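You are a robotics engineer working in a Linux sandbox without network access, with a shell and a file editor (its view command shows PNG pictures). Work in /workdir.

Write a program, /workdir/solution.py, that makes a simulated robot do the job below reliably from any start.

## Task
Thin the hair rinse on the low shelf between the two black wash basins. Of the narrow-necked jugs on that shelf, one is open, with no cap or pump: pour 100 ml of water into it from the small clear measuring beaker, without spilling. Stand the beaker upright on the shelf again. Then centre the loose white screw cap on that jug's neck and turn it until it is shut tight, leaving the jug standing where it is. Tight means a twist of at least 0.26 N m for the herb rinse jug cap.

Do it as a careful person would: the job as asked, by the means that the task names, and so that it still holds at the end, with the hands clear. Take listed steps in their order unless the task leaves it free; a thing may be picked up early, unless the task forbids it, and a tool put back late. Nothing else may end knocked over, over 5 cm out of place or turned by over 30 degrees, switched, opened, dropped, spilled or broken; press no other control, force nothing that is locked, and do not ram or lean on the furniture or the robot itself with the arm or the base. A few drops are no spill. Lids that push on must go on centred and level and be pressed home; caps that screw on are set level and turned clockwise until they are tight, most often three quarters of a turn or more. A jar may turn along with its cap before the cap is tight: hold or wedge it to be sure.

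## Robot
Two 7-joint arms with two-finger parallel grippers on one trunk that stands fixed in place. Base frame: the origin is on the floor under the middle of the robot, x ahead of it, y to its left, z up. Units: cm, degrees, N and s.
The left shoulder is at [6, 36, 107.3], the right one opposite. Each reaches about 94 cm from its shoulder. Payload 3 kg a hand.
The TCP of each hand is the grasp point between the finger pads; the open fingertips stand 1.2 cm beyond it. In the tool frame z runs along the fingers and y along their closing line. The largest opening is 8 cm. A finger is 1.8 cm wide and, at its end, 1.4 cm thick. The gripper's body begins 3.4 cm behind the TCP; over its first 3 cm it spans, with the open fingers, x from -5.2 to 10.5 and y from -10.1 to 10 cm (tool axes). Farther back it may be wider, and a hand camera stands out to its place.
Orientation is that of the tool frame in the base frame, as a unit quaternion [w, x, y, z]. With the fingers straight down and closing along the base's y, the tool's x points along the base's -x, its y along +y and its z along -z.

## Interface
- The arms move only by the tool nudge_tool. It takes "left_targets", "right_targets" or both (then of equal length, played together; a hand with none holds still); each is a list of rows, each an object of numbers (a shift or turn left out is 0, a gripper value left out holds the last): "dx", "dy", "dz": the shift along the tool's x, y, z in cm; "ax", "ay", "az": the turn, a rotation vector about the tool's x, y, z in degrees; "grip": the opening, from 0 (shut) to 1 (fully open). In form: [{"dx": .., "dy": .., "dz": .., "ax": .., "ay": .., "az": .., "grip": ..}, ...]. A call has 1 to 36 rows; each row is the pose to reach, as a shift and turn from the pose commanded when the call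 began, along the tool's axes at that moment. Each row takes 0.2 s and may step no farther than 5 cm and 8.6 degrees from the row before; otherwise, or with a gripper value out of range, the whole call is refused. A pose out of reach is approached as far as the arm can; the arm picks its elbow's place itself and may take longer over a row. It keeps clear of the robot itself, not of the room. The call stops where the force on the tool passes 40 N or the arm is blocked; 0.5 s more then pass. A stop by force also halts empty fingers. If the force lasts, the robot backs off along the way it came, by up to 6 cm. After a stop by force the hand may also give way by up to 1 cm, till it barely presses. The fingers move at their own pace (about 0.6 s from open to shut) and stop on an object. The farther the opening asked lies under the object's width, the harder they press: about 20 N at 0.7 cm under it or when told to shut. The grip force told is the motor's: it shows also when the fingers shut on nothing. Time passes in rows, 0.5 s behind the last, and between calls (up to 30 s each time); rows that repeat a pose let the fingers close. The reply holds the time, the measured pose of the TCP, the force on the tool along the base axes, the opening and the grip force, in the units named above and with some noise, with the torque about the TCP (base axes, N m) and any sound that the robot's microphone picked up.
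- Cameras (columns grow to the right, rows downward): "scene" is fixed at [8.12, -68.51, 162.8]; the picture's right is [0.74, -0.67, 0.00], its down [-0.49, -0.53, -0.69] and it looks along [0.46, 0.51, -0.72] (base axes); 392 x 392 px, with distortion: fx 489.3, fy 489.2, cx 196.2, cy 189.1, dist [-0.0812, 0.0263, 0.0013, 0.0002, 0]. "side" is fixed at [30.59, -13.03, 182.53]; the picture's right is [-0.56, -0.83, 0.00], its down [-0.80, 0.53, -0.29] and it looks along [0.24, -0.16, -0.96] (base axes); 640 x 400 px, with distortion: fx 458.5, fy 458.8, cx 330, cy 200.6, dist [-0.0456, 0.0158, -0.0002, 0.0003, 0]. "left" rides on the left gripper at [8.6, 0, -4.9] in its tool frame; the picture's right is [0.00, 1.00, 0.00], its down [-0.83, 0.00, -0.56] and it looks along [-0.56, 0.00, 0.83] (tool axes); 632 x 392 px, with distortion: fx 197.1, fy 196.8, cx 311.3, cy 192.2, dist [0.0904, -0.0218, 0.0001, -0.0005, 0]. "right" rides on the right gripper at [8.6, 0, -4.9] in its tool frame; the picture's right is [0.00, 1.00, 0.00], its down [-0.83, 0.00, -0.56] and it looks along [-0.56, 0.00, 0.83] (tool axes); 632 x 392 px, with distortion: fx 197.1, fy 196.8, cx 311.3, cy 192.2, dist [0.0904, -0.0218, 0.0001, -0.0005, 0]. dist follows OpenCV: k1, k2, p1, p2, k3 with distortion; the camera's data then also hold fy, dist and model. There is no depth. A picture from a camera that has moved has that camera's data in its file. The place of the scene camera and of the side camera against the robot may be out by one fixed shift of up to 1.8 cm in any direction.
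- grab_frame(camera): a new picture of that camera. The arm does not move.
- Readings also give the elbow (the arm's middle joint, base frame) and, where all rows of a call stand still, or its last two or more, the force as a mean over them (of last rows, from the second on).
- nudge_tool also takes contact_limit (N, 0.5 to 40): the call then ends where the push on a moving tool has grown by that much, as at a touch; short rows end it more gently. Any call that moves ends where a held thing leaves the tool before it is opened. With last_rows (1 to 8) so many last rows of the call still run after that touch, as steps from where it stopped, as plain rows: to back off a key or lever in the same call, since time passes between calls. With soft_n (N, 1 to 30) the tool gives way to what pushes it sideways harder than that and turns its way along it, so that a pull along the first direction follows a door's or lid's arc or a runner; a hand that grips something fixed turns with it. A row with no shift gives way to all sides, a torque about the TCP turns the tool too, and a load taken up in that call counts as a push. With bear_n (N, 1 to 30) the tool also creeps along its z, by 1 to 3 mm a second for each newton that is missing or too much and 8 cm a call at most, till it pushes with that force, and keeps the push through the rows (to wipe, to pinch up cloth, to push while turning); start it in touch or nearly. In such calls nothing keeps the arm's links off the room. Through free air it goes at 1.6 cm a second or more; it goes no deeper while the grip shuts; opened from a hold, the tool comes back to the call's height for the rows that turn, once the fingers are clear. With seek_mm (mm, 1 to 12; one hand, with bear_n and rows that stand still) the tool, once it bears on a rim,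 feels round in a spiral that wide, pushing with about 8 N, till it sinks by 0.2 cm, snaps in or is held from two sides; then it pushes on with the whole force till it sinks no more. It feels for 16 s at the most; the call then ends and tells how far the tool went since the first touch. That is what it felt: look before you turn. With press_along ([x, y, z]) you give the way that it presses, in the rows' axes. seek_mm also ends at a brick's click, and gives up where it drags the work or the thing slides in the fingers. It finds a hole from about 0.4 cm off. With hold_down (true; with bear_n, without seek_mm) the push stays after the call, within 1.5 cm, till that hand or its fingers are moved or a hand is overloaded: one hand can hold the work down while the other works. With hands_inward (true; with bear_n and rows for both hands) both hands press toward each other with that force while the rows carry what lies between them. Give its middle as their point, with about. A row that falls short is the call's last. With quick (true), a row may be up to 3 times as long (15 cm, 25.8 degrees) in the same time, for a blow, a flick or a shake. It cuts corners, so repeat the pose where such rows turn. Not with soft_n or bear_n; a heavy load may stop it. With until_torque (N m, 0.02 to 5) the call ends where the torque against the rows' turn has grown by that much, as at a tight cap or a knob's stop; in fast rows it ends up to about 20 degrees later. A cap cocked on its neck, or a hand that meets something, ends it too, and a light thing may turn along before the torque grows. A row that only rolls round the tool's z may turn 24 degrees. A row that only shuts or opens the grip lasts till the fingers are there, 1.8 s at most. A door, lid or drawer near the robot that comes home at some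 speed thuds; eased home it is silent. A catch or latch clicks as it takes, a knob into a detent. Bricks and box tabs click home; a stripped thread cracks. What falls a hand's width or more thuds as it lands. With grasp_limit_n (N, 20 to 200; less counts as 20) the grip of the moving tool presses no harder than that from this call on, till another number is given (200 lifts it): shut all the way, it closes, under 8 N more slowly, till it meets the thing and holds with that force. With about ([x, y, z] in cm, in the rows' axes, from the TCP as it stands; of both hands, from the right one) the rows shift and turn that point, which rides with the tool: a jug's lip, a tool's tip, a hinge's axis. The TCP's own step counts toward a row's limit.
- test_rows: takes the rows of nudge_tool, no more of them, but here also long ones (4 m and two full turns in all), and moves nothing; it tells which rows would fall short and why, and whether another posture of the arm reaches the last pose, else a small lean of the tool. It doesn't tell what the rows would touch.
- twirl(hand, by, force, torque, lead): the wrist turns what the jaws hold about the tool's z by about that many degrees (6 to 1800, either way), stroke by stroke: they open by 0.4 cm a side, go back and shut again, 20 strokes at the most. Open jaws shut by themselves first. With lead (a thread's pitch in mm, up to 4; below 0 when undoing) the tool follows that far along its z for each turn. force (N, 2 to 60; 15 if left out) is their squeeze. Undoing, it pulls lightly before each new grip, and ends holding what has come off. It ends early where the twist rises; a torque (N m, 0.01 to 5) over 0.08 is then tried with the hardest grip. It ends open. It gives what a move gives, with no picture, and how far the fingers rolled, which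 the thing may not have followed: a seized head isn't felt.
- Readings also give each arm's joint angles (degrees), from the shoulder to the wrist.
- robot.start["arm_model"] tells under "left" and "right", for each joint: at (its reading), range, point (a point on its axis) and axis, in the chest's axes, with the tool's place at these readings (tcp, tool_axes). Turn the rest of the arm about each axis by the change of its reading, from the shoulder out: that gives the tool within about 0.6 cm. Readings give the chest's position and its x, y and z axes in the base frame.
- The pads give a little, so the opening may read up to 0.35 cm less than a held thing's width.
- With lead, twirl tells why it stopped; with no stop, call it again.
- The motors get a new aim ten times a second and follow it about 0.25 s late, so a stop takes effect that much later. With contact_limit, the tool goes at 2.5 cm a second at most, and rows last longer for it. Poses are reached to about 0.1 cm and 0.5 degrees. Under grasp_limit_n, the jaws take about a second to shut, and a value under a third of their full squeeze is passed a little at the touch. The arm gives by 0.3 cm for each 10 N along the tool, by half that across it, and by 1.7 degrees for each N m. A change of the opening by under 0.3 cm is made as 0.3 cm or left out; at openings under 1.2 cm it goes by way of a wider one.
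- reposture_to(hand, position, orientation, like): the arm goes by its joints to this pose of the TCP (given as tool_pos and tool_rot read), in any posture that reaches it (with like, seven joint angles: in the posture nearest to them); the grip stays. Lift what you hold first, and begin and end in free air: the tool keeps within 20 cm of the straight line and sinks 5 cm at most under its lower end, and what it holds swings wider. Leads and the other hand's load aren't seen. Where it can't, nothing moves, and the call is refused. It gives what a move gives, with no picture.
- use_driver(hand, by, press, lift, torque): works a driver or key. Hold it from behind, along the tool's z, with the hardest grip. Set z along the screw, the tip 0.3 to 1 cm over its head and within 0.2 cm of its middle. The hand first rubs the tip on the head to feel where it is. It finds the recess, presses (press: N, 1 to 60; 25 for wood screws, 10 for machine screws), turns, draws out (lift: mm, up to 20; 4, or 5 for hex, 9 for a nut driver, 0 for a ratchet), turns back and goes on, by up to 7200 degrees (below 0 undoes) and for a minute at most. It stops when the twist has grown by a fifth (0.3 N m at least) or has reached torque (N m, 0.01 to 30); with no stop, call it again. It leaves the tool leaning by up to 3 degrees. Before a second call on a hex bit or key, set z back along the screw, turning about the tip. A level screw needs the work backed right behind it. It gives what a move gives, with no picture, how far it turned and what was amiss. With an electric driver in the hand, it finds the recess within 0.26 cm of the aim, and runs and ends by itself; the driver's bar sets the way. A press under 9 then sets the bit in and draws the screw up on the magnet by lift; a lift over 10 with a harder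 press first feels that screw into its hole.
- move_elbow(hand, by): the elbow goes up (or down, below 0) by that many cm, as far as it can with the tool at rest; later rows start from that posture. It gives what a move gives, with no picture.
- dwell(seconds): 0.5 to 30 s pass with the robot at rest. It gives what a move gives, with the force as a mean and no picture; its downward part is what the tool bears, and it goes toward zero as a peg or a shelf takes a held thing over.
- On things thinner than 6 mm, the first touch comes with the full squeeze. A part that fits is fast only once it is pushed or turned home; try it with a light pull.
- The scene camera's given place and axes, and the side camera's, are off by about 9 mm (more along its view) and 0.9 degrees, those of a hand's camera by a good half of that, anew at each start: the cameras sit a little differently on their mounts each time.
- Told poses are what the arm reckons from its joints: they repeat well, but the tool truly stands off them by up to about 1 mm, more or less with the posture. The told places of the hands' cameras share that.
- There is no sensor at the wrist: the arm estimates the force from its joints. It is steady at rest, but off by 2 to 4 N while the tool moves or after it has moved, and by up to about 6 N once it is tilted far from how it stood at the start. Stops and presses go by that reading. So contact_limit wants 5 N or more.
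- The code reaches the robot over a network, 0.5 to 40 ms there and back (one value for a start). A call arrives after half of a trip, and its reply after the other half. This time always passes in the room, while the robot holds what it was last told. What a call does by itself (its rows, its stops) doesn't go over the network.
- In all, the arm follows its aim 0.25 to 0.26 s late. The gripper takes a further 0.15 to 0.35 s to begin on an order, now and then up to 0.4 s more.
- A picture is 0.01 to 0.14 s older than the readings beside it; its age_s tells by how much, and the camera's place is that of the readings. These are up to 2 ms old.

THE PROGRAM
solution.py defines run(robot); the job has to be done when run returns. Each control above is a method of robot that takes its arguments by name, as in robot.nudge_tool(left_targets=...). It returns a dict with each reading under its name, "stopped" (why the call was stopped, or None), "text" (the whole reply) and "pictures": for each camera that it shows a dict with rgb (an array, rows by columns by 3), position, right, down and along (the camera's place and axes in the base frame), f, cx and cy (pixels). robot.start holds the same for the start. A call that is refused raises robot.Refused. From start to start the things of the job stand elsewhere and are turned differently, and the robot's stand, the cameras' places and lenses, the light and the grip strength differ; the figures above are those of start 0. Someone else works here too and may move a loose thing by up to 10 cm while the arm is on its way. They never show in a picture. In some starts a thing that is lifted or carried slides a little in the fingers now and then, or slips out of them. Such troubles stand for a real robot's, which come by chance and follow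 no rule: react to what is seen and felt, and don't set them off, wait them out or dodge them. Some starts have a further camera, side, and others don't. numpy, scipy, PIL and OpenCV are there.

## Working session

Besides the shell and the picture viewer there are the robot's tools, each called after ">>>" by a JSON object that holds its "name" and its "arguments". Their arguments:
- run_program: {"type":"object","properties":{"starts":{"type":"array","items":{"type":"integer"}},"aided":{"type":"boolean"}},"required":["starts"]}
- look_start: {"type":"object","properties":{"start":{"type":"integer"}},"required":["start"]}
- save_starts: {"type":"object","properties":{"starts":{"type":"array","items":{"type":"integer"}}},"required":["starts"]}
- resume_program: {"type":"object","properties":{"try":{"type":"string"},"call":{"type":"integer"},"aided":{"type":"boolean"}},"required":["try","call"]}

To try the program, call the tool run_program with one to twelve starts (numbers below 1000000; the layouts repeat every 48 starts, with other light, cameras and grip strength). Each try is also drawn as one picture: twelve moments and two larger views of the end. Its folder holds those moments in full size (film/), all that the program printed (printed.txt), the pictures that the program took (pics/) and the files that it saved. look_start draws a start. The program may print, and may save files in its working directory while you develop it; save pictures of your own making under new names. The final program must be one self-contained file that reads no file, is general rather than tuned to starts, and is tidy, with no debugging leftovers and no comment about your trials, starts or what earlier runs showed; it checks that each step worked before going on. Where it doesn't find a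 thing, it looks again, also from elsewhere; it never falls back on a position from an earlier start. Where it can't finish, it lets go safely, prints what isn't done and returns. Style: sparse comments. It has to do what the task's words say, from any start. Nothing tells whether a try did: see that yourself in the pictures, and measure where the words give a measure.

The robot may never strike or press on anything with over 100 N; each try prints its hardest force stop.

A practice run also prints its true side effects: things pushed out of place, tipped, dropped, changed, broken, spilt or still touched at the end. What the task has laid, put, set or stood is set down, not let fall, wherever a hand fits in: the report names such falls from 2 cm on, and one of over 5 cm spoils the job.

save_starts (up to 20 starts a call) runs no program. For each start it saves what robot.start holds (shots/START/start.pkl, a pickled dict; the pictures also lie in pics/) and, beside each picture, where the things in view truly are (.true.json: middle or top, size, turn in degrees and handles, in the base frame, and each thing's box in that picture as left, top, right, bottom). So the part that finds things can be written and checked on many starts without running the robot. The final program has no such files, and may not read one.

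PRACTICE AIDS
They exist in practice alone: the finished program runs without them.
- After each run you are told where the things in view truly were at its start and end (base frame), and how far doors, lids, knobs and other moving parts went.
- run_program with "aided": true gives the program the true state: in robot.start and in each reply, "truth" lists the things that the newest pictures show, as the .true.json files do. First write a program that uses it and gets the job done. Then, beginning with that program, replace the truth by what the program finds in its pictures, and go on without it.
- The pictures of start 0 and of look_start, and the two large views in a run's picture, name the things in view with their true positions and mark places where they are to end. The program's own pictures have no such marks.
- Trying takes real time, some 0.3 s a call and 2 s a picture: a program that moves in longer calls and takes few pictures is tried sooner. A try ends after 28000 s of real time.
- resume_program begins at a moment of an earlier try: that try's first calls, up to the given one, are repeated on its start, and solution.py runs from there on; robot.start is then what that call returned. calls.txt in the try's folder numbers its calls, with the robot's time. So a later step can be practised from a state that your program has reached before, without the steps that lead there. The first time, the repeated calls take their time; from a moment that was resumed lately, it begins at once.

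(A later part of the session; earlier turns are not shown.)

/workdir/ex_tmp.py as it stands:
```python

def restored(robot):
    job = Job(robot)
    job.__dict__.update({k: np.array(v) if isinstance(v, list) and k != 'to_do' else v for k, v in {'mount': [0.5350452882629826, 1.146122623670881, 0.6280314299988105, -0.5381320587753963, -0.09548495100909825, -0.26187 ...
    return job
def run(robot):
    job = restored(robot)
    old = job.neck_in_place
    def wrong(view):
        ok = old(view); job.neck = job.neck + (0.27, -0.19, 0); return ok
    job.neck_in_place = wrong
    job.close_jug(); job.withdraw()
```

```bash
cd /workdir && ls && cat mk.sh mkex.py ex12.py && wc -l src/* && cat src/z_dev.py
```

```text
cache
cal0.npy
cal0.py
cal4.npy
ed.py
ex1.py
ex10.py
ex10_a.pkl
ex10_b.pkl
ex11.py
ex12.py
ex2.py
ex3.py
ex4.py
ex5.py
ex6.py
ex7.py
ex8.py
ex9.py
ex_tmp.py
held.pkl
kin.py
lg.sh
lib_dbg.py
lib_geo.py
lib_kin.py
lib_motion.py
mk.sh
mkex.py
mont.py
o1.txt
o2.txt
off.py
pics
prog.py
runs
shots
solution.py
src
src_v1
start0
summ.py
t1.py
t10.py
t11.py
t12.py
t13.py
t14.py
t15.py
t16.py
t17.py
t18.py
t19.py
t2.py
t20.py
t21.py
t22.py
t3.py
t4.py
t5.py
t6.py
t7.py
t8.py
t9.py
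tab.py
v
vis.py
vv.py
#!/bin/bash
cd /workdir; cat src/a_base.py src/b_vision.py src/c_arm.py src/d_job.py > prog.py
if [ "$1" = final ]; then grep -v '# DEV$' prog.py > solution.py; else cat prog.py src/z_dev.py $1 > solution.py; fi
python -c "import solution"
import pickle,sys,glob
run,n,body=sys.argv[1:4]
d=pickle.load(open(glob.glob(f'runs/{run}/v{int(n):02d}_*.pkl')[0],'rb'))
import numpy as np
J={k:(v.tolist() if hasattr(v,'tolist') else v) for k,v in d['job'].items() if k!='cap_path'}
open('ex_tmp.py','w').write(f'''
def restored(robot):
    job = Job(robot)
    job.__dict__.update({{k: np.array(v) if isinstance(v, list) and k != 'to_do' else v for k, v in {J!r}.items()}})
    return job
'''+open(body).read())
def run(robot):
    job = restored(robot)
    old = job.neck_in_place
    def wrong(view):
        ok = old(view); job.neck = job.neck + (0.27, -0.19, 0); return ok
    job.neck_in_place = wrong
    job.close_jug(); job.withdraw()
   88 src/a_base.py
  270 src/b_vision.py
  112 src/c_arm.py
  481 src/d_job.py
   32 src/z_dev.py
  983 total


import pickle, sys as _sys
_log = []
def _fmt(a):
    if isinstance(a, np.ndarray) and a.ndim: return '[' + ','.join(f'{x:.2f}' for x in a.ravel()) + ']'
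    if isinstance(a, (float, np.floating, np.ndarray)): return f'{float(a):.2f}'
    return str(a)
def note(*a):
    with open('log.txt', 'a') as f: f.write(' '.join(map(_fmt, a)) + '\n')
_n = [0]
def _dev_look(self):
    self.arm.rest()
    r = self.robot.grab_frame(camera='right')
    pic = dict(r['pictures']['right'])
    tag = _sys._getframe(1).f_code.co_name
    if tag in ('check_held', 'search'): tag = _sys._getframe(2).f_code.co_name
    pickle.dump(dict(pic, reading={k: v for k, v in self.arm.state.items() if k != 'pictures'}, truth=r.get('truth'), mount=self.mount,
                     job={k: v for k, v in vars(self).items() if k not in ('robot', 'arm', 'held')}, held=self.held and (vars(self.held), self.held.pose)), open(f'v{_n[0]:02d}_{tag}.pkl', 'wb'))
    T = {t['name']: t for t in r.get('truth') or []}
    txt = ' '.join(f"{s}{T[n]['centre']}/{T[n]['yaw']:.0f}/{T[n].get('tilt')}" for s, n in (('B', 'measuring beaker'), ('J', 'herb rinse jug'), ('C', 'herb rinse jug cap')) if n in T)
    note(f"  [{_n[0]} {tag} t={self.arm.state['time_s']} w={self.arm.state['right_width']} g={self.arm.state['right_grasp_force']} q={[round(a) for a in self.arm.state['right_joint angles']]}]".replace(', ', ','), txt.replace(', ', ','))
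    _n[0] += 1
    return View(pic, self.mount)
Job.look = _dev_look
_follow = Arm.follow
def _dev_follow(self, poses, **options):
    ok = _follow(self, poses, **options)
    extra = [l for l in self.state['text'].split('\n') if not l.startswith(('time_s', 'chest', 'left_', 'right_')) and 'joints allow' not in l]
    if extra or not self.near(poses[-1], .5, 2.5): note('  MOVE', _sys._getframe(2).f_code.co_name, _sys._getframe(3).f_code.co_name, np.round(apart(self.pose, poses[-1]), 2), [e[:200] for e in extra])
    return ok
Arm.follow = _dev_follow
```

```bash
cd /workdir && cat src/a_base.py src/c_arm.py
```

```text
"""Pours 100 ml from the measuring beaker into the open jug, then screws the cap on tight.

The right arm does the work and its hand camera does the measuring. Units: cm, degrees, ml, N.
"""
import itertools

import cv2
import numpy as np
from scipy.optimize import brentq, least_squares
from scipy.spatial.transform import Rotation

DOSE, ENOUGH = 100.0, 94.0
ROW_HEIGHT = 92.2
JUG_HEIGHT, JUG_PITCH, NECK_HALF_WIDTH = 26.8, 11.8, 1.5
CAP_RADIUS, CAP_HEIGHT = 2.1, 1.8
JAR_RADIUS, JAR_HEIGHT = 5.4, 22.0
BEAKER_HEIGHT, BEAKER_FLOOR, BORE_FOOT, BORE_TOP, RIM_RADIUS = 10.0, 0.2, 2.55, 3.25, 3.29
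UP = np.array([0.0, 0.0, 1.0])


class Unfinished(Exception):
    pass


class Slipped(Unfinished):
    pass


# Geometry. A pose is a pair of a position and a rotation matrix.

def rotation(vector):
    return Rotation.from_rotvec(vector, degrees=True).as_matrix()


def turn_of(matrix):
    return Rotation.from_matrix(matrix).as_rotvec(degrees=True)


def forward(heading, pitch=0.0):
    """Fingers along the heading and pitched down, camera on top."""
    return rotation([0, 0, heading]) @ rotation([0, pitch, 0]) @ [[0, 0, 1], [0, -1, 0], [1, 0, 0]]


def downward(yaw=0.0, roll=0.0, lean=0.0):
    """Fingers down, camera toward the robot."""
    return rotation([roll, lean, 0]) @ rotation([0, 0, yaw]) @ np.diag([-1.0, 1.0, -1.0])


def apart(a, b):
    return np.linalg.norm(a[0] - b[0]), np.linalg.norm(turn_of(a[1].T @ b[1]))


def between(poses, step=2.5, turn=7.0):
    """Poses along straight lines through the given ones, without the first."""
    path = []
    for a, b in zip(poses, poses[1:]):
        shift, angle = apart(a, b)
        count = int(max(1, np.ceil(shift / step), np.ceil(angle / turn)))
        spin = turn_of(a[1].T @ b[1])
        path += [(a[0] + (b[0] - a[0]) * t, a[1] @ rotation(spin * t))
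                 for t in np.arange(1, count + 1) / count]
    return path


def circle(count):
    angle = np.linspace(0, 2 * np.pi, count, endpoint=False)
    return np.column_stack([np.cos(angle), np.sin(angle), np.zeros(count)])


def bore(height):
    return BORE_FOOT + (BORE_TOP - BORE_FOOT) * height / BEAKER_HEIGHT


def volume(level, tilt=0.0):
    """Water in the beaker when its surface crosses the axis at that level."""
    height = BEAKER_FLOOR + (BEAKER_HEIGHT - BEAKER_FLOOR) * (np.arange(1000) + 0.5) / 1000
    radius = bore(height)
    u = np.clip((height - level) / max(np.tan(np.radians(tilt)), 0.01) / radius, -1, 1)
    return np.mean(radius ** 2 * (np.arccos(u) - u * np.sqrt(1 - u * u))) * (BEAKER_HEIGHT - BEAKER_FLOOR)


def brim_tilt(water):
    """The tilt at which that much water just reaches the lip."""
    def held(tilt):
        return volume(BEAKER_HEIGHT - BORE_TOP * np.tan(np.radians(tilt)), tilt)
    return brentq(lambda tilt: held(tilt) - np.clip(water, held(85.0), held(1.0)), 1.0, 85.0)


# The arm and the room it has

class Arm:
    def __init__(self, robot, hand):
        self.robot, self.hand, self.state = robot, hand, robot.start

    def read(self, name):
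        return np.array(self.state[f'{self.hand}_{name}'], float)

    @property
    def pose(self):
        return self.read('tool_pos'), Rotation.from_quat(np.roll(self.read('tool_rot'), -1)).as_matrix()

    def rows(self, poses):
        here, axes = self.pose
        return [dict(zip(('dx', 'dy', 'dz', 'ax', 'ay', 'az'), np.r_[(p - here) @ axes, turn_of(axes.T @ r)].tolist()))
                for p, r in poses]

    def nudge(self, rows, **options):
        self.state = self.robot.nudge_tool(**{f'{self.hand}_targets': rows}, **options)
        if 'left the tool' in (self.state['stopped'] or ''):
            raise Slipped('what was held slipped out of the fingers')

    def near(self, pose, shift, angle):
        return (np.array(apart(self.pose, pose)) < (shift, angle)).all()

    def follow(self, poses, **options):
        """False if the path was cut short."""
        for k in range(0, len(poses), 24):
            part = poses[k:k + 24]
            self.nudge(self.rows(part), **options)
            if self.state['stopped'] or not self.near(part[-1], 2, 8):
                return False
        return True

    def try_move(self, *poses, step=2.5, turn=7.0, **options):
        for path in (poses, poses[-1:]):
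            if not self.follow(between([self.pose, *path], step, turn), **options):
                return False
            if self.near(poses[-1], 0.5, 2.5):
                return True
        return False

    def move(self, *poses, **options):
        if not self.try_move(*poses, **options):
            raise Unfinished(f"the arm did not get through ({self.state['stopped'] or 'out of reach'})")

    def can_reach(self, *poses):
        rows = self.rows(between([self.pose, *poses], 6.0, 15.0))
        reply = self.robot.test_rows(**{f'{self.hand}_targets': rows})
        note('test', reply['text'][:200])  # DEV
        return 'every row is in reach' in reply['text']

    def reposture(self, pose, like):
        orientation = np.roll(Rotation.from_matrix(pose[1]).as_quat(), 1)
        self.state = self.robot.reposture_to(hand=self.hand, position=pose[0].tolist(),
                                             orientation=orientation.tolist(), like=like)
        self.move(pose)

    def grip(self, opening):
        for _ in range(2):
            self.nudge([{'grip': opening}] * 3)
            if not self.state['stopped']:
                break

    def holds(self, least, most):
        return least < self.read('width') < most and self.read('grasp_force') > 5

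    def ease(self, gap=0.0):
        """Draws the tool back by as much as the arm gives under its push, and by the gap."""
        self.nudge([{'dz': -0.03 * max(float(self.read('ft_force')[2]), 0.0) - gap}] * 2)

    def rest(self, seconds=0.5):
        self.state = self.robot.dwell(seconds=seconds)


def box(*ranges):
    return np.array(list(itertools.product(*(np.linspace(a, b, int((b - a) / 1.5) + 2) for a, b in ranges))))


HAND = np.vstack([
    box((-1, 1), (4, 6), (-3.4, 1.2)), box((-1, 1), (-6, -4), (-3.4, 1.2)),
    box((-1.7, 1.7), (-10.2, 10.2), (-6.4, -3.4)), box((-2.7, 2.7), (-10.2, 10.2), (-10.4, -7)),
    box((-5.2, -2.7), (-1.6, 1.6), (-9.6, -4.4)), box((3, 10.5), (-1.3, 1.3), (-9, -3.5)),
    *(5 * circle(16) - depth * UP for depth in range(11, 30, 3))])


def swept(poses, shape=HAND):
    return np.vstack([p + shape @ r.T for p, r in [poses[0]] + between(poses, 2.0, 10.0)])


def clearance(points, posts):
    """The gap from the points to upright cylinders, given as x, y, top and radius."""
    posts = np.asarray(posts)
    side = np.hypot(points[:, :1] - posts[:, 0], points[:, 1:2] - posts[:, 1]) - posts[:, 3]
    above = points[:, 2:] - posts[:, 2]
    return np.min(np.hypot(side.clip(0), above.clip(0)) + np.maximum(side, above).clip(max=0))


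def jug_posts(neck):
    return [np.r_[neck + offset, radius] for offset, radius in (
        ((0, 0, 0.3), 2.1), ((0, 0, -4), 4.0), ((0, 0, -7), 6.0), ((-4, -3.4, -4), 1.6))]


def fittings(row):
    """The capped jugs, the pump jug, the strainer and the basins, from the middle of the row of jugs."""
    return jug_posts(row + (0, JUG_PITCH, 0)) + jug_posts(row - (0, JUG_PITCH, 0)) + [
        np.r_[row + offset, radius] for offset, radius in (
            ((4.4, 25.8, -4), 7.6), ((4.4, 25.8, 9), 2.5), ((-1, 22.3, 9), 2.0), ((-15.1, 27.1, -23.3), 3.8),
            ((-14, 46, -2), 16.7), ((-14, -39, -2), 16.7))]
```

```bash
cd /workdir && cat src/d_job.py | head -420
```

```text
# The job

PARKED = [38.0, 28.0, 122.0]
SIDE_POSTURE = [55, 5, -30, 140, -105, 45, -40]
DOWN_POSTURE = [0, -10, 0, 130, 0, 60, 0]
SURVEY = [((-12, 0, 16), downward()), ((-8, 2, 12), downward(45)), ((-3, 6, 9), downward(90)),
          ((-12, 0, 10), downward(30, roll=-25)), ((-12, 0, 8), downward(lean=-18)),
          ((-12, 0, 10), downward(-30, roll=25)), ((-3, -6, 9), downward(-90)),
          ((-8, -2, 12), downward(-45)), ((-6, 0, 7), downward())]
CAP_LOOKOUTS = [((-8, 0, 8), downward()), ((-9, 7, 9), downward(30)), ((-9, -7, 9), downward(-30)),
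                ((-13, 0, 8), downward(lean=-15))]
NECK_LOOKOUTS = [((-3, -6, 9), downward(-90)), ((-8, -7, 9), downward(-75)), ((-3, 6, 9), downward(90))]
# Pitch of the fingers, their depth under the rim, and how far they stay short of the beaker's axis.
BEAKER_GRASPS = [(0, 3.0, 0.35), (10, 2.2, 0.5), (16, 1.6, 0.55), (22, 1.4, 0.55)]
POUR_HEADING = -40
POUR_LAG = 3.0  # the water stands a little over the lip, which is worth this much tilt
CAP_DEPTH = 0.35  # of the grasp point under the cap's top
CAP_SEAT = 0.7  # of the cap's top over the neck, before it is turned
CAP_YAW = 55  # of the hand, where it begins to turn the cap


class Job:
    def __init__(self, robot):
        self.robot, self.arm = robot, Arm(robot, 'right')
        self.mount = np.zeros(6)
        self.row = self.neck = self.neck_turn = self.beaker = self.cap = self.jar = None
        self.held = self.heading = self.cap_path = None
        self.pours = 0
        self.to_do = ['pour the water', 'stand the beaker on the shelf', 'screw the cap on']

    def look(self):
        self.arm.rest()
        return View(self.robot.grab_frame(camera='right')['pictures']['right'], self.mount)

    def check_held(self):
        """Follows what is held if it has slid in the fingers. Returns the view."""
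        view = self.look()
        if not self.arm.holds(*self.held.width):
            raise Slipped(f'the {self.held.name} slipped out of the fingers')
        self.held.update(view, self.arm.pose)
        return view

    def placing(self, point, axes):
        """The hand's pose that gives the held thing that pose."""
        hand = axes @ self.held.pose[1].T
        return point - hand @ self.held.pose[0], hand

    def grasp(self, kind):
        self.arm.grip(0.0)
        return self.arm.holds(*kind.width)

    def release(self, opening=1.0):
        self.held = None
        self.arm.grip(opening)

    # Finding things

    def shelf_plane(self, over_shelf):
        return Plane(self.row[:2] - (26, 28), self.row[:2] + (2, 33), self.row[2] - JUG_HEIGHT + over_shelf, 0.12)

    def on_shelf(self, points):
        x, y, _ = np.moveaxis(points - self.row, -1, 0)
        return (x > -20.5) & (x < -4) & (y > -22) & (y < 29)

    def posts(self, *loose):
        return (fittings(self.row) + jug_posts(self.neck) + [np.r_[self.jar, 6.2]]
                + [np.r_[top, radius] for top, radius in loose])

    def find_jugs(self):
        views = [View(self.robot.start['pictures'][name]) for name in ('right', 'left')]
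        start = self.arm.pose[0]
        for shift in ((0, 0, 0), (-4, 10, 0), (-4, 18, -4), (0, -8, 2)):
            if any(shift):
                self.arm.try_move((start + shift, downward(lean=-10)))
                views = [self.look()]
            self.row, score = max((find_row(view, ROW_HEIGHT) for view in views), key=lambda found: found[1])
            note('row', self.row, score)  # DEV
            if score > 0.55:
                return
        raise Unfinished('the row of jugs was not found')

    def survey(self):
        for shift in ((0, 0, 0), (-2, 2, 1), (-1, -3, 2)):
            views = []
            for offset, axes in SURVEY:
                self.arm.try_move((self.row + offset + shift, axes))
                views.append(self.look())
                if len(views) == 1:
                    self.row = find_row(views[0], self.row[2])[0]
            mount = calibrate(views)
            note('mount', mount)  # DEV
            if mount is None:
                continue
            self.mount = mount
            self.row = find_row(views[0], self.row[2])[0]
            if not self.see_neck(views, [views[2], views[6]]):
                continue
            self.row[2] = self.neck[2]
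            if np.linalg.norm(self.neck - self.row) < 1.2:
                self.row = self.neck.copy()
            plane = self.shelf_plane(JAR_HEIGHT)
            self.jar = plane.peak(plane.rings(views, JAR_RADIUS) * self.on_shelf(plane.points))[0]
            note('jar', self.jar - self.row)  # DEV
            if self.see_beaker(views) and self.see_cap(views):
                return
        raise Unfinished('the open jug, the beaker or the cap was not found')

    def search(self, name, see, lookouts):
        for pose in lookouts:
            self.arm.try_move(pose)
            if see([self.look()]):
                return
        raise Unfinished(f'the {name} was not found')

    def see_neck(self, views, close=None):
        """Its height is measured only when two close views are given."""
        plane = Plane(self.row[:2] - (16, 9), self.row[:2] + (7, 9), self.row[2], 0.08)
        guess, _ = plane.peak(plane.rings(views, 1.6))
        found, score = fit_neck(close or views, np.r_[guess, 0], (0.3, 0.3, 0.3 if close else 0, 20))
        note('neck', found, score)  # DEV
        if score > 0.55:
            self.neck, self.neck_turn = found[:3], found[3]
        return score > 0.55

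    def neck_in_place(self, view):
        """Follows a small shift of the jug."""
        found, score = fit_neck([view], np.r_[self.neck, self.neck_turn], (0.25, 0.25, 0, 4))
        note('neck check', found - np.r_[self.neck, self.neck_turn], score)  # DEV
        shift = np.linalg.norm(found[:3] - self.neck)
        if score > 0.55 and shift > 0.15:
            self.neck, self.neck_turn = found[:3], found[3]
        return score > 0.55 or (score > 0.35 and shift < 0.3)

    def see_beaker(self, views):
        plane = self.shelf_plane(BEAKER_HEIGHT - 0.05)
        guess, votes = plane.peak(plane.rings(views, RIM_RADIUS) * self.on_shelf(plane.points))
        rim, score = fit_standing_beaker(views, guess, (0.3, 0.3, 0))
        note('beaker', rim, votes, score)  # DEV
        found = votes + score > 0.85
        if found:
            self.beaker = rim
        return found

    def see_cap(self, views):
        top, score = find_cap(views, self.shelf_plane(CAP_HEIGHT))
        note('cap', top, score)  # DEV
        found = score > 0.45 and self.on_shelf(top)
        if found:
            self.cap = top
        return found

    # The water

    def side_lookouts(self):
        x = max(self.row[0] - 20, 40)
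        return [(np.r_[x, self.row[1:] + (y, 6)], forward(heading, pitch))
                for y, heading, pitch in ((7, -30, 35), (13, -20, 50), (1, -35, 50), (-4, -45, 40))]

    def beaker_approach(self, heading, pitch, depth, short):
        """Poses above, before and round the beaker."""
        ahead = forward(heading)[:, 2]
        point = self.beaker - depth * UP - short * ahead
        return [(point - 5 * ahead + 7 * UP, forward(heading, pitch + 12)),
                (point - 2 * ahead + 0.7 * UP, forward(heading, pitch)), (point, forward(heading, pitch))]

    def plan_beaker_grasp(self):
        for grasp in BEAKER_GRASPS:
            options = []
            for heading in range(-50, 11, 10):
                path = self.beaker_approach(heading, *grasp)
                room = clearance(swept([self.arm.pose] + path), self.posts((self.cap, 2.2)))
                options.append((min(room, 1.5) - 0.01 * abs(heading + 20), heading, path))
            for merit, heading, path in sorted(options, reverse=True)[:4]:
                note('plan', grasp, heading, merit)  # DEV
                if merit > 0 and self.arm.can_reach(*path):
                    return heading, *grasp
        raise Unfinished('there is no room to grasp the beaker')

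    def measure(self, views):
        """The water in the standing beaker, from those views that show its rim well."""
        fits = [(view, *fit_standing_beaker([view], self.beaker)) for view in views]
        note('rims', *[np.r_[rim - self.beaker, score] for _, rim, score in fits])  # DEV
        fits = [fit for fit in fits if fit[2] > 0.45 and np.linalg.norm(fit[1] - self.beaker) < 0.45]
        level, sureness = fit_level(*list(zip(*fits))[:2]) if fits else (0, 0)
        note('level', level, sureness, volume(level), *[volume(fit_level([v], [r])[0]) for v, r, _ in fits])  # DEV
        return volume(level) if sureness > 0.15 else None

    def take_beaker(self):
        """Grasps the beaker, and returns the water in it."""
        for _ in range(6):
            self.search('beaker', self.see_beaker, self.side_lookouts())
            plan, planned = self.plan_beaker_grasp(), self.beaker
            self.arm.move(self.beaker_approach(*plan)[0])
            views = [self.look()]
            if not self.see_beaker(views) or np.linalg.norm(self.beaker - planned) > 1:
                continue
            above, before, around = self.beaker_approach(*plan)
            if self.arm.try_move(before, around, step=1.0, turn=3.0):
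                views.append(self.look())
                rim, score = fit_standing_beaker(views[1:], self.beaker)
                water = self.measure(views) if score > 0.45 and np.linalg.norm(rim - self.beaker) < 0.5 else None
                if water and self.grasp(HeldBeaker):
                    view, self.heading = self.look(), plan[0]
                    self.beaker[:2] = fit_standing_beaker([view], self.beaker)[0][:2]
                    self.held = HeldBeaker(view, self.arm.pose, self.beaker, self.heading)
                    return water
                self.release()
            self.arm.move(before, above, step=1.0, turn=3.0)
        raise Unfinished('the beaker could not be measured and picked up')

    def holding(self, rim, heading, tilt=0.0):
        return self.placing(rim, forward(heading, tilt))

    def pouring(self, tilt, back=0.0, up=0.0):
        """The lip over the neck, high enough for the beaker's wall to clear it."""
        lip = (self.neck - 0.5 * forward(POUR_HEADING)[:, 2]
               + (-back, 0, up + 0.65 + 1.5 * np.tan(np.radians(min(86 - tilt, 58)))))
        return self.holding(lip - BORE_TOP * forward(POUR_HEADING, tilt)[:, 2], POUR_HEADING, tilt)

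    def carrying(self):
        return self.holding(self.row + (-14, 7, 3), -30, 12)

    def pour(self, water, keep):
        """Tilts the beaker over the neck until that much is left. False if the neck is not where it was."""
        ready = min(44.0, brim_tilt(water) - 7)
        last = min(brim_tilt(keep) + POUR_LAG, 87.0)
        near = min(28.0, ready), 6, 2
        self.arm.move(self.holding(self.beaker + (-1.5, 0, 7), self.heading), self.carrying(), self.pouring(*near),
                      step=1.2, turn=3.0)
        seen = self.neck_in_place(self.check_held())
        self.arm.move(self.pouring(ready, up=1), step=0.8, turn=2.5)
        seen |= self.neck_in_place(self.check_held())
        if seen:
            self.arm.move(self.pouring(ready), step=0.8, turn=2.5)
            self.pours += 1
            for tilt in np.r_[np.linspace(ready, last, int((last - ready) / 4) + 2)[1:], last]:
                if not self.arm.try_move(self.pouring(tilt), step=0.15, turn=0.45):
                    break
                self.check_held()
            self.arm.rest(1.0)
            self.arm.try_move(*map(self.pouring, np.r_[np.arange(tilt, ready, -2.4), ready]))
        self.arm.move(self.pouring(*near), self.carrying(), step=1.5, turn=4.0)
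        return seen

    @staticmethod
    def leaving(pose, heading):
        """Straight back from the beaker until the fingers are off its wall, then up."""
        (point, axes), ahead = pose, forward(heading)[:, 2]
        return [(point - 2.2 * ahead + 0.3 * UP, axes), (point - 5 * ahead + 7 * UP, axes @ rotation([0, -12, 0]))]

    def plan_beaker_place(self):
        """A free spot and a heading that leave room to grasp the cap."""
        reach, posts = swept(self.cap_approach(*self.plan_cap_grasp()[1:])), self.posts((self.cap, 2.2))
        spots = []
        for x, y in itertools.product(np.arange(-14.5, -10, 1.0), np.arange(-4, 21, 1.0)):
            rim = np.r_[self.row[:2] + (x, y), self.beaker[2]]
            room = min(clearance(reach, [np.r_[rim, 3.5]]), clearance(rim[None] - 9.5 * UP, posts) - 3.5)
            spots.append((min(room, 1.5) - 0.03 * np.linalg.norm(rim - self.beaker), rim))
        options = []
        for (merit, rim), heading in itertools.product(sorted(spots, key=lambda s: -s[0])[:12], range(-50, 11, 10)):
            path = [self.carrying(), self.holding(rim + (-1.5, 0, 7), heading), self.holding(rim, heading)]
            options.append((merit + min(clearance(swept(path), posts), 1.5) - 0.01 * abs(heading + 20), rim, heading, path))
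        for merit, rim, heading, path in sorted(options, key=lambda o: -o[0])[:30]:
            note('place', merit, rim - self.row, heading)  # DEV
            if self.arm.can_reach(*path, *self.leaving(path[-1], heading)):
                return rim, heading
        return self.beaker, self.heading

    def stand_beaker(self):
        """Sets the beaker down, and returns the water in it."""
        self.check_held()
        rim, heading = self.plan_beaker_place()
        self.arm.move(self.holding(rim + (-1.5, 0, 7), heading), self.holding(rim + 2.5 * UP, heading), step=1.5, turn=4.0)
        self.check_held()
        self.arm.try_move(self.holding(rim + 1.2 * UP, heading), step=0.5, turn=2.0)
        self.arm.try_move(self.holding(rim - 1.8 * UP, heading), step=0.13, contact_limit=7)
        note('down by', self.arm.pose[0] - self.holding(rim, heading)[0])  # DEV
        self.look()  # DEV
        self.release()
        self.beaker, views = rim, []
        for pose in self.leaving(self.arm.pose, heading):
            self.arm.try_move(pose, step=0.8, turn=3.0)
            views.append(self.look())
        if not self.see_beaker(views[1:]):
            self.search('standing beaker', self.see_beaker, self.side_lookouts())
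        return self.measure(views)

    def add_water(self):
        self.arm.move((self.row + (-14, 0, 14), downward()))
        self.arm.reposture(self.side_lookouts()[0], SIDE_POSTURE)
        for _ in range(6):
            water = self.take_beaker()
            if not self.pours:
                full = water
            if full - water >= ENOUGH:
                self.stand_beaker()
                break
            try:
                self.arm.move(self.holding(self.beaker + 2 * UP, self.heading), step=0.4)
                self.check_held()
                neck_seen = self.pour(water, full - DOSE)
                water = self.stand_beaker()
            except Slipped as reason:
                print(f'Starting again: {reason}.')
                self.withdraw()
                continue
            note('POURED', water and full - water, 'of', full)  # DEV
            if water and full - water >= ENOUGH:
                break
            if not neck_seen:
                self.search('open jug', self.see_neck, self.side_lookouts())
        else:
            raise Unfinished('too little water was poured')
        print(f'Poured {full - water:.0f} ml.')
        self.to_do = self.to_do[2:]
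        self.arm.move(self.side_lookouts()[0])
        self.arm.reposture((self.row + (-14, 0, 14), downward()), DOWN_POSTURE)

    # The cap

    def cap_approach(self, yaw, aside):
        axes = downward(yaw)
        point = self.cap - CAP_DEPTH * UP + aside * axes[:, 1]
        return [(np.r_[point[:2], self.row[2] + 6], axes), (point + 5 * UP, axes), (point, axes)]

    def plan_cap_grasp(self, *loose):
        return max((min(clearance(swept(self.cap_approach(yaw, aside)), self.posts(*loose)), 1.5)
                    - 0.005 * abs(yaw) - 0.2 * abs(aside), yaw, aside)
                   for yaw in range(-40, 41, 10) for aside in (-1.4, -0.7, 0, 0.7, 1.4))

    def take_cap(self):
        """False if the cap was not where it had been seen."""
        self.search('cap', self.see_cap, [(self.row + offset, axes) for offset, axes in CAP_LOOKOUTS])
        (room, *plan), planned = self.plan_cap_grasp((self.beaker, 3.5)), self.cap
        note('cap plan', room, plan)  # DEV
        if room < -0.5:
            raise Unfinished('there is no room to grasp the cap')
        high, low, _ = self.cap_approach(*plan)
        self.arm.move(high, low, step=2.0)
        if self.see_cap([self.look()]) and np.linalg.norm(self.cap - planned) < 0.8:
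            high, low, (point, axes) = self.cap_approach(*plan)
            self.arm.try_move((point + 0.8 * UP, axes), step=0.5, contact_limit=10)
            self.arm.try_move((point - 1.0 * UP, axes), step=0.1, contact_limit=6)
            on_shelf = abs(self.arm.pose[0][2] - point[2]) < 0.8
            note('touch', self.arm.pose[0] - point, self.arm.read('ft_force'))  # DEV
            self.arm.ease(0.2)
            note('eased', self.arm.pose[0] - point, self.arm.read('ft_force'))  # DEV
            if on_shelf and self.grasp(HeldCap):
                self.held, self.cap_path = HeldCap(CAP_DEPTH), (high, low, (point, axes))
                self.look()  # DEV
            else:
                self.release()
        self.arm.move(low, high, step=1.2)
        return self.held is not None

    def return_cap(self):
        high, low, (point, axes) = self.cap_path
        self.arm.move(high, low, step=1.5)
        self.arm.try_move((point - 1.0 * UP, axes), step=0.25, contact_limit=7)
        self.arm.ease(0.1)
        self.release()
        self.arm.move(low, high, step=1.5)

    def capping(self, offset):
        return self.placing(self.neck + offset + CAP_HEIGHT * UP, rotation(CAP_YAW * UP))

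    def cap_pose(self, cap):
        point, axes = self.arm.pose
        return point + axes @ cap.pose[0], axes @ cap.pose[1]

    def seat_cap(self):
        """Feels round the rim till the cap sinks onto the neck. False if it doesn't, or lies askew in the fingers."""
        lookouts = [(self.neck + offset, axes) for offset, axes in NECK_LOOKOUTS]
        self.arm.move(lookouts[0])
        if not self.neck_in_place(self.check_held()):
            self.search('open jug', self.see_neck, lookouts)
        if not self.held.seen or (abs(self.held.place) > (0.9, 0.5, 1.0, 10)).any():
            return False
        self.arm.move(self.capping((-3, 0, 2.4)), self.capping(0.65 * UP), step=1.0)
        for aside in np.vstack([0 * UP, 0.2 * circle(6), 0.4 * circle(12)]) @ downward(CAP_YAW).T:
            self.check_held()
            self.arm.move(self.capping(aside + 0.65 * UP))
            self.arm.try_move(self.capping(aside - 1.9 * UP), step=0.15, contact_limit=6)
            top, _ = self.cap_pose(self.held)
            note('seat', top - self.neck)  # DEV
            if abs(top[2] - self.neck[2] - CAP_SEAT) < 0.6:
                self.neck = top - CAP_SEAT * UP
                self.look()  # DEV
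                return True
            self.arm.move(self.capping(aside + 0.65 * UP))
        self.arm.move(self.capping((-3, 0, 2.4)), step=1.0)
        return False

    def turn_cap(self, middle, yaw, angle, rate, press):
        """Takes a new hold and turns the cap clockwise under a push. True if the thread resisted."""
        self.release(0.7)
        for _ in range(2):
            self.arm.move((middle, downward(yaw)), turn=8.0)
        if not self.grasp(HeldCap):
            raise Unfinished('the cap is not on the neck')
        press = min(press, 0.85 * float(self.arm.read('grasp_force')))
        self.arm.nudge([{}] * 6, bear_n=press, hold_down=True)
        before = self.arm.read('moment')[2]
        self.arm.nudge([{'az': a} for a in np.linspace(0, angle, int(angle / rate) + 2)[1:].tolist()],
                       bear_n=press, until_torque=0.9)
        resisted = 'torque' in (self.arm.state['stopped'] or '') or self.arm.read('moment')[2] - min(before, 0) > 0.3
        note('stroke', angle, press, self.arm.pose[0] - self.neck, turn_of(downward(yaw).T @ self.arm.pose[1]), before, self.arm.read('moment')[2], self.arm.read('ft_force'), self.arm.state['stopped'])  # DEV
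        self.arm.ease()
        self.look()  # DEV
        return resisted

    def tighten(self):
        """Runs the cap on lightly, then bears down on it so that the jug stays put while the thread binds."""
        middle = self.neck + 0.1 * UP
        for _ in range(2):
            self.turn_cap(middle, CAP_YAW, 115, 8, 5)
        for angle in (63, 15, 15, 15):
            if self.turn_cap(middle, 30, angle, 5, 22):
                break
            middle[:2] = self.arm.pose[0][:2]
```

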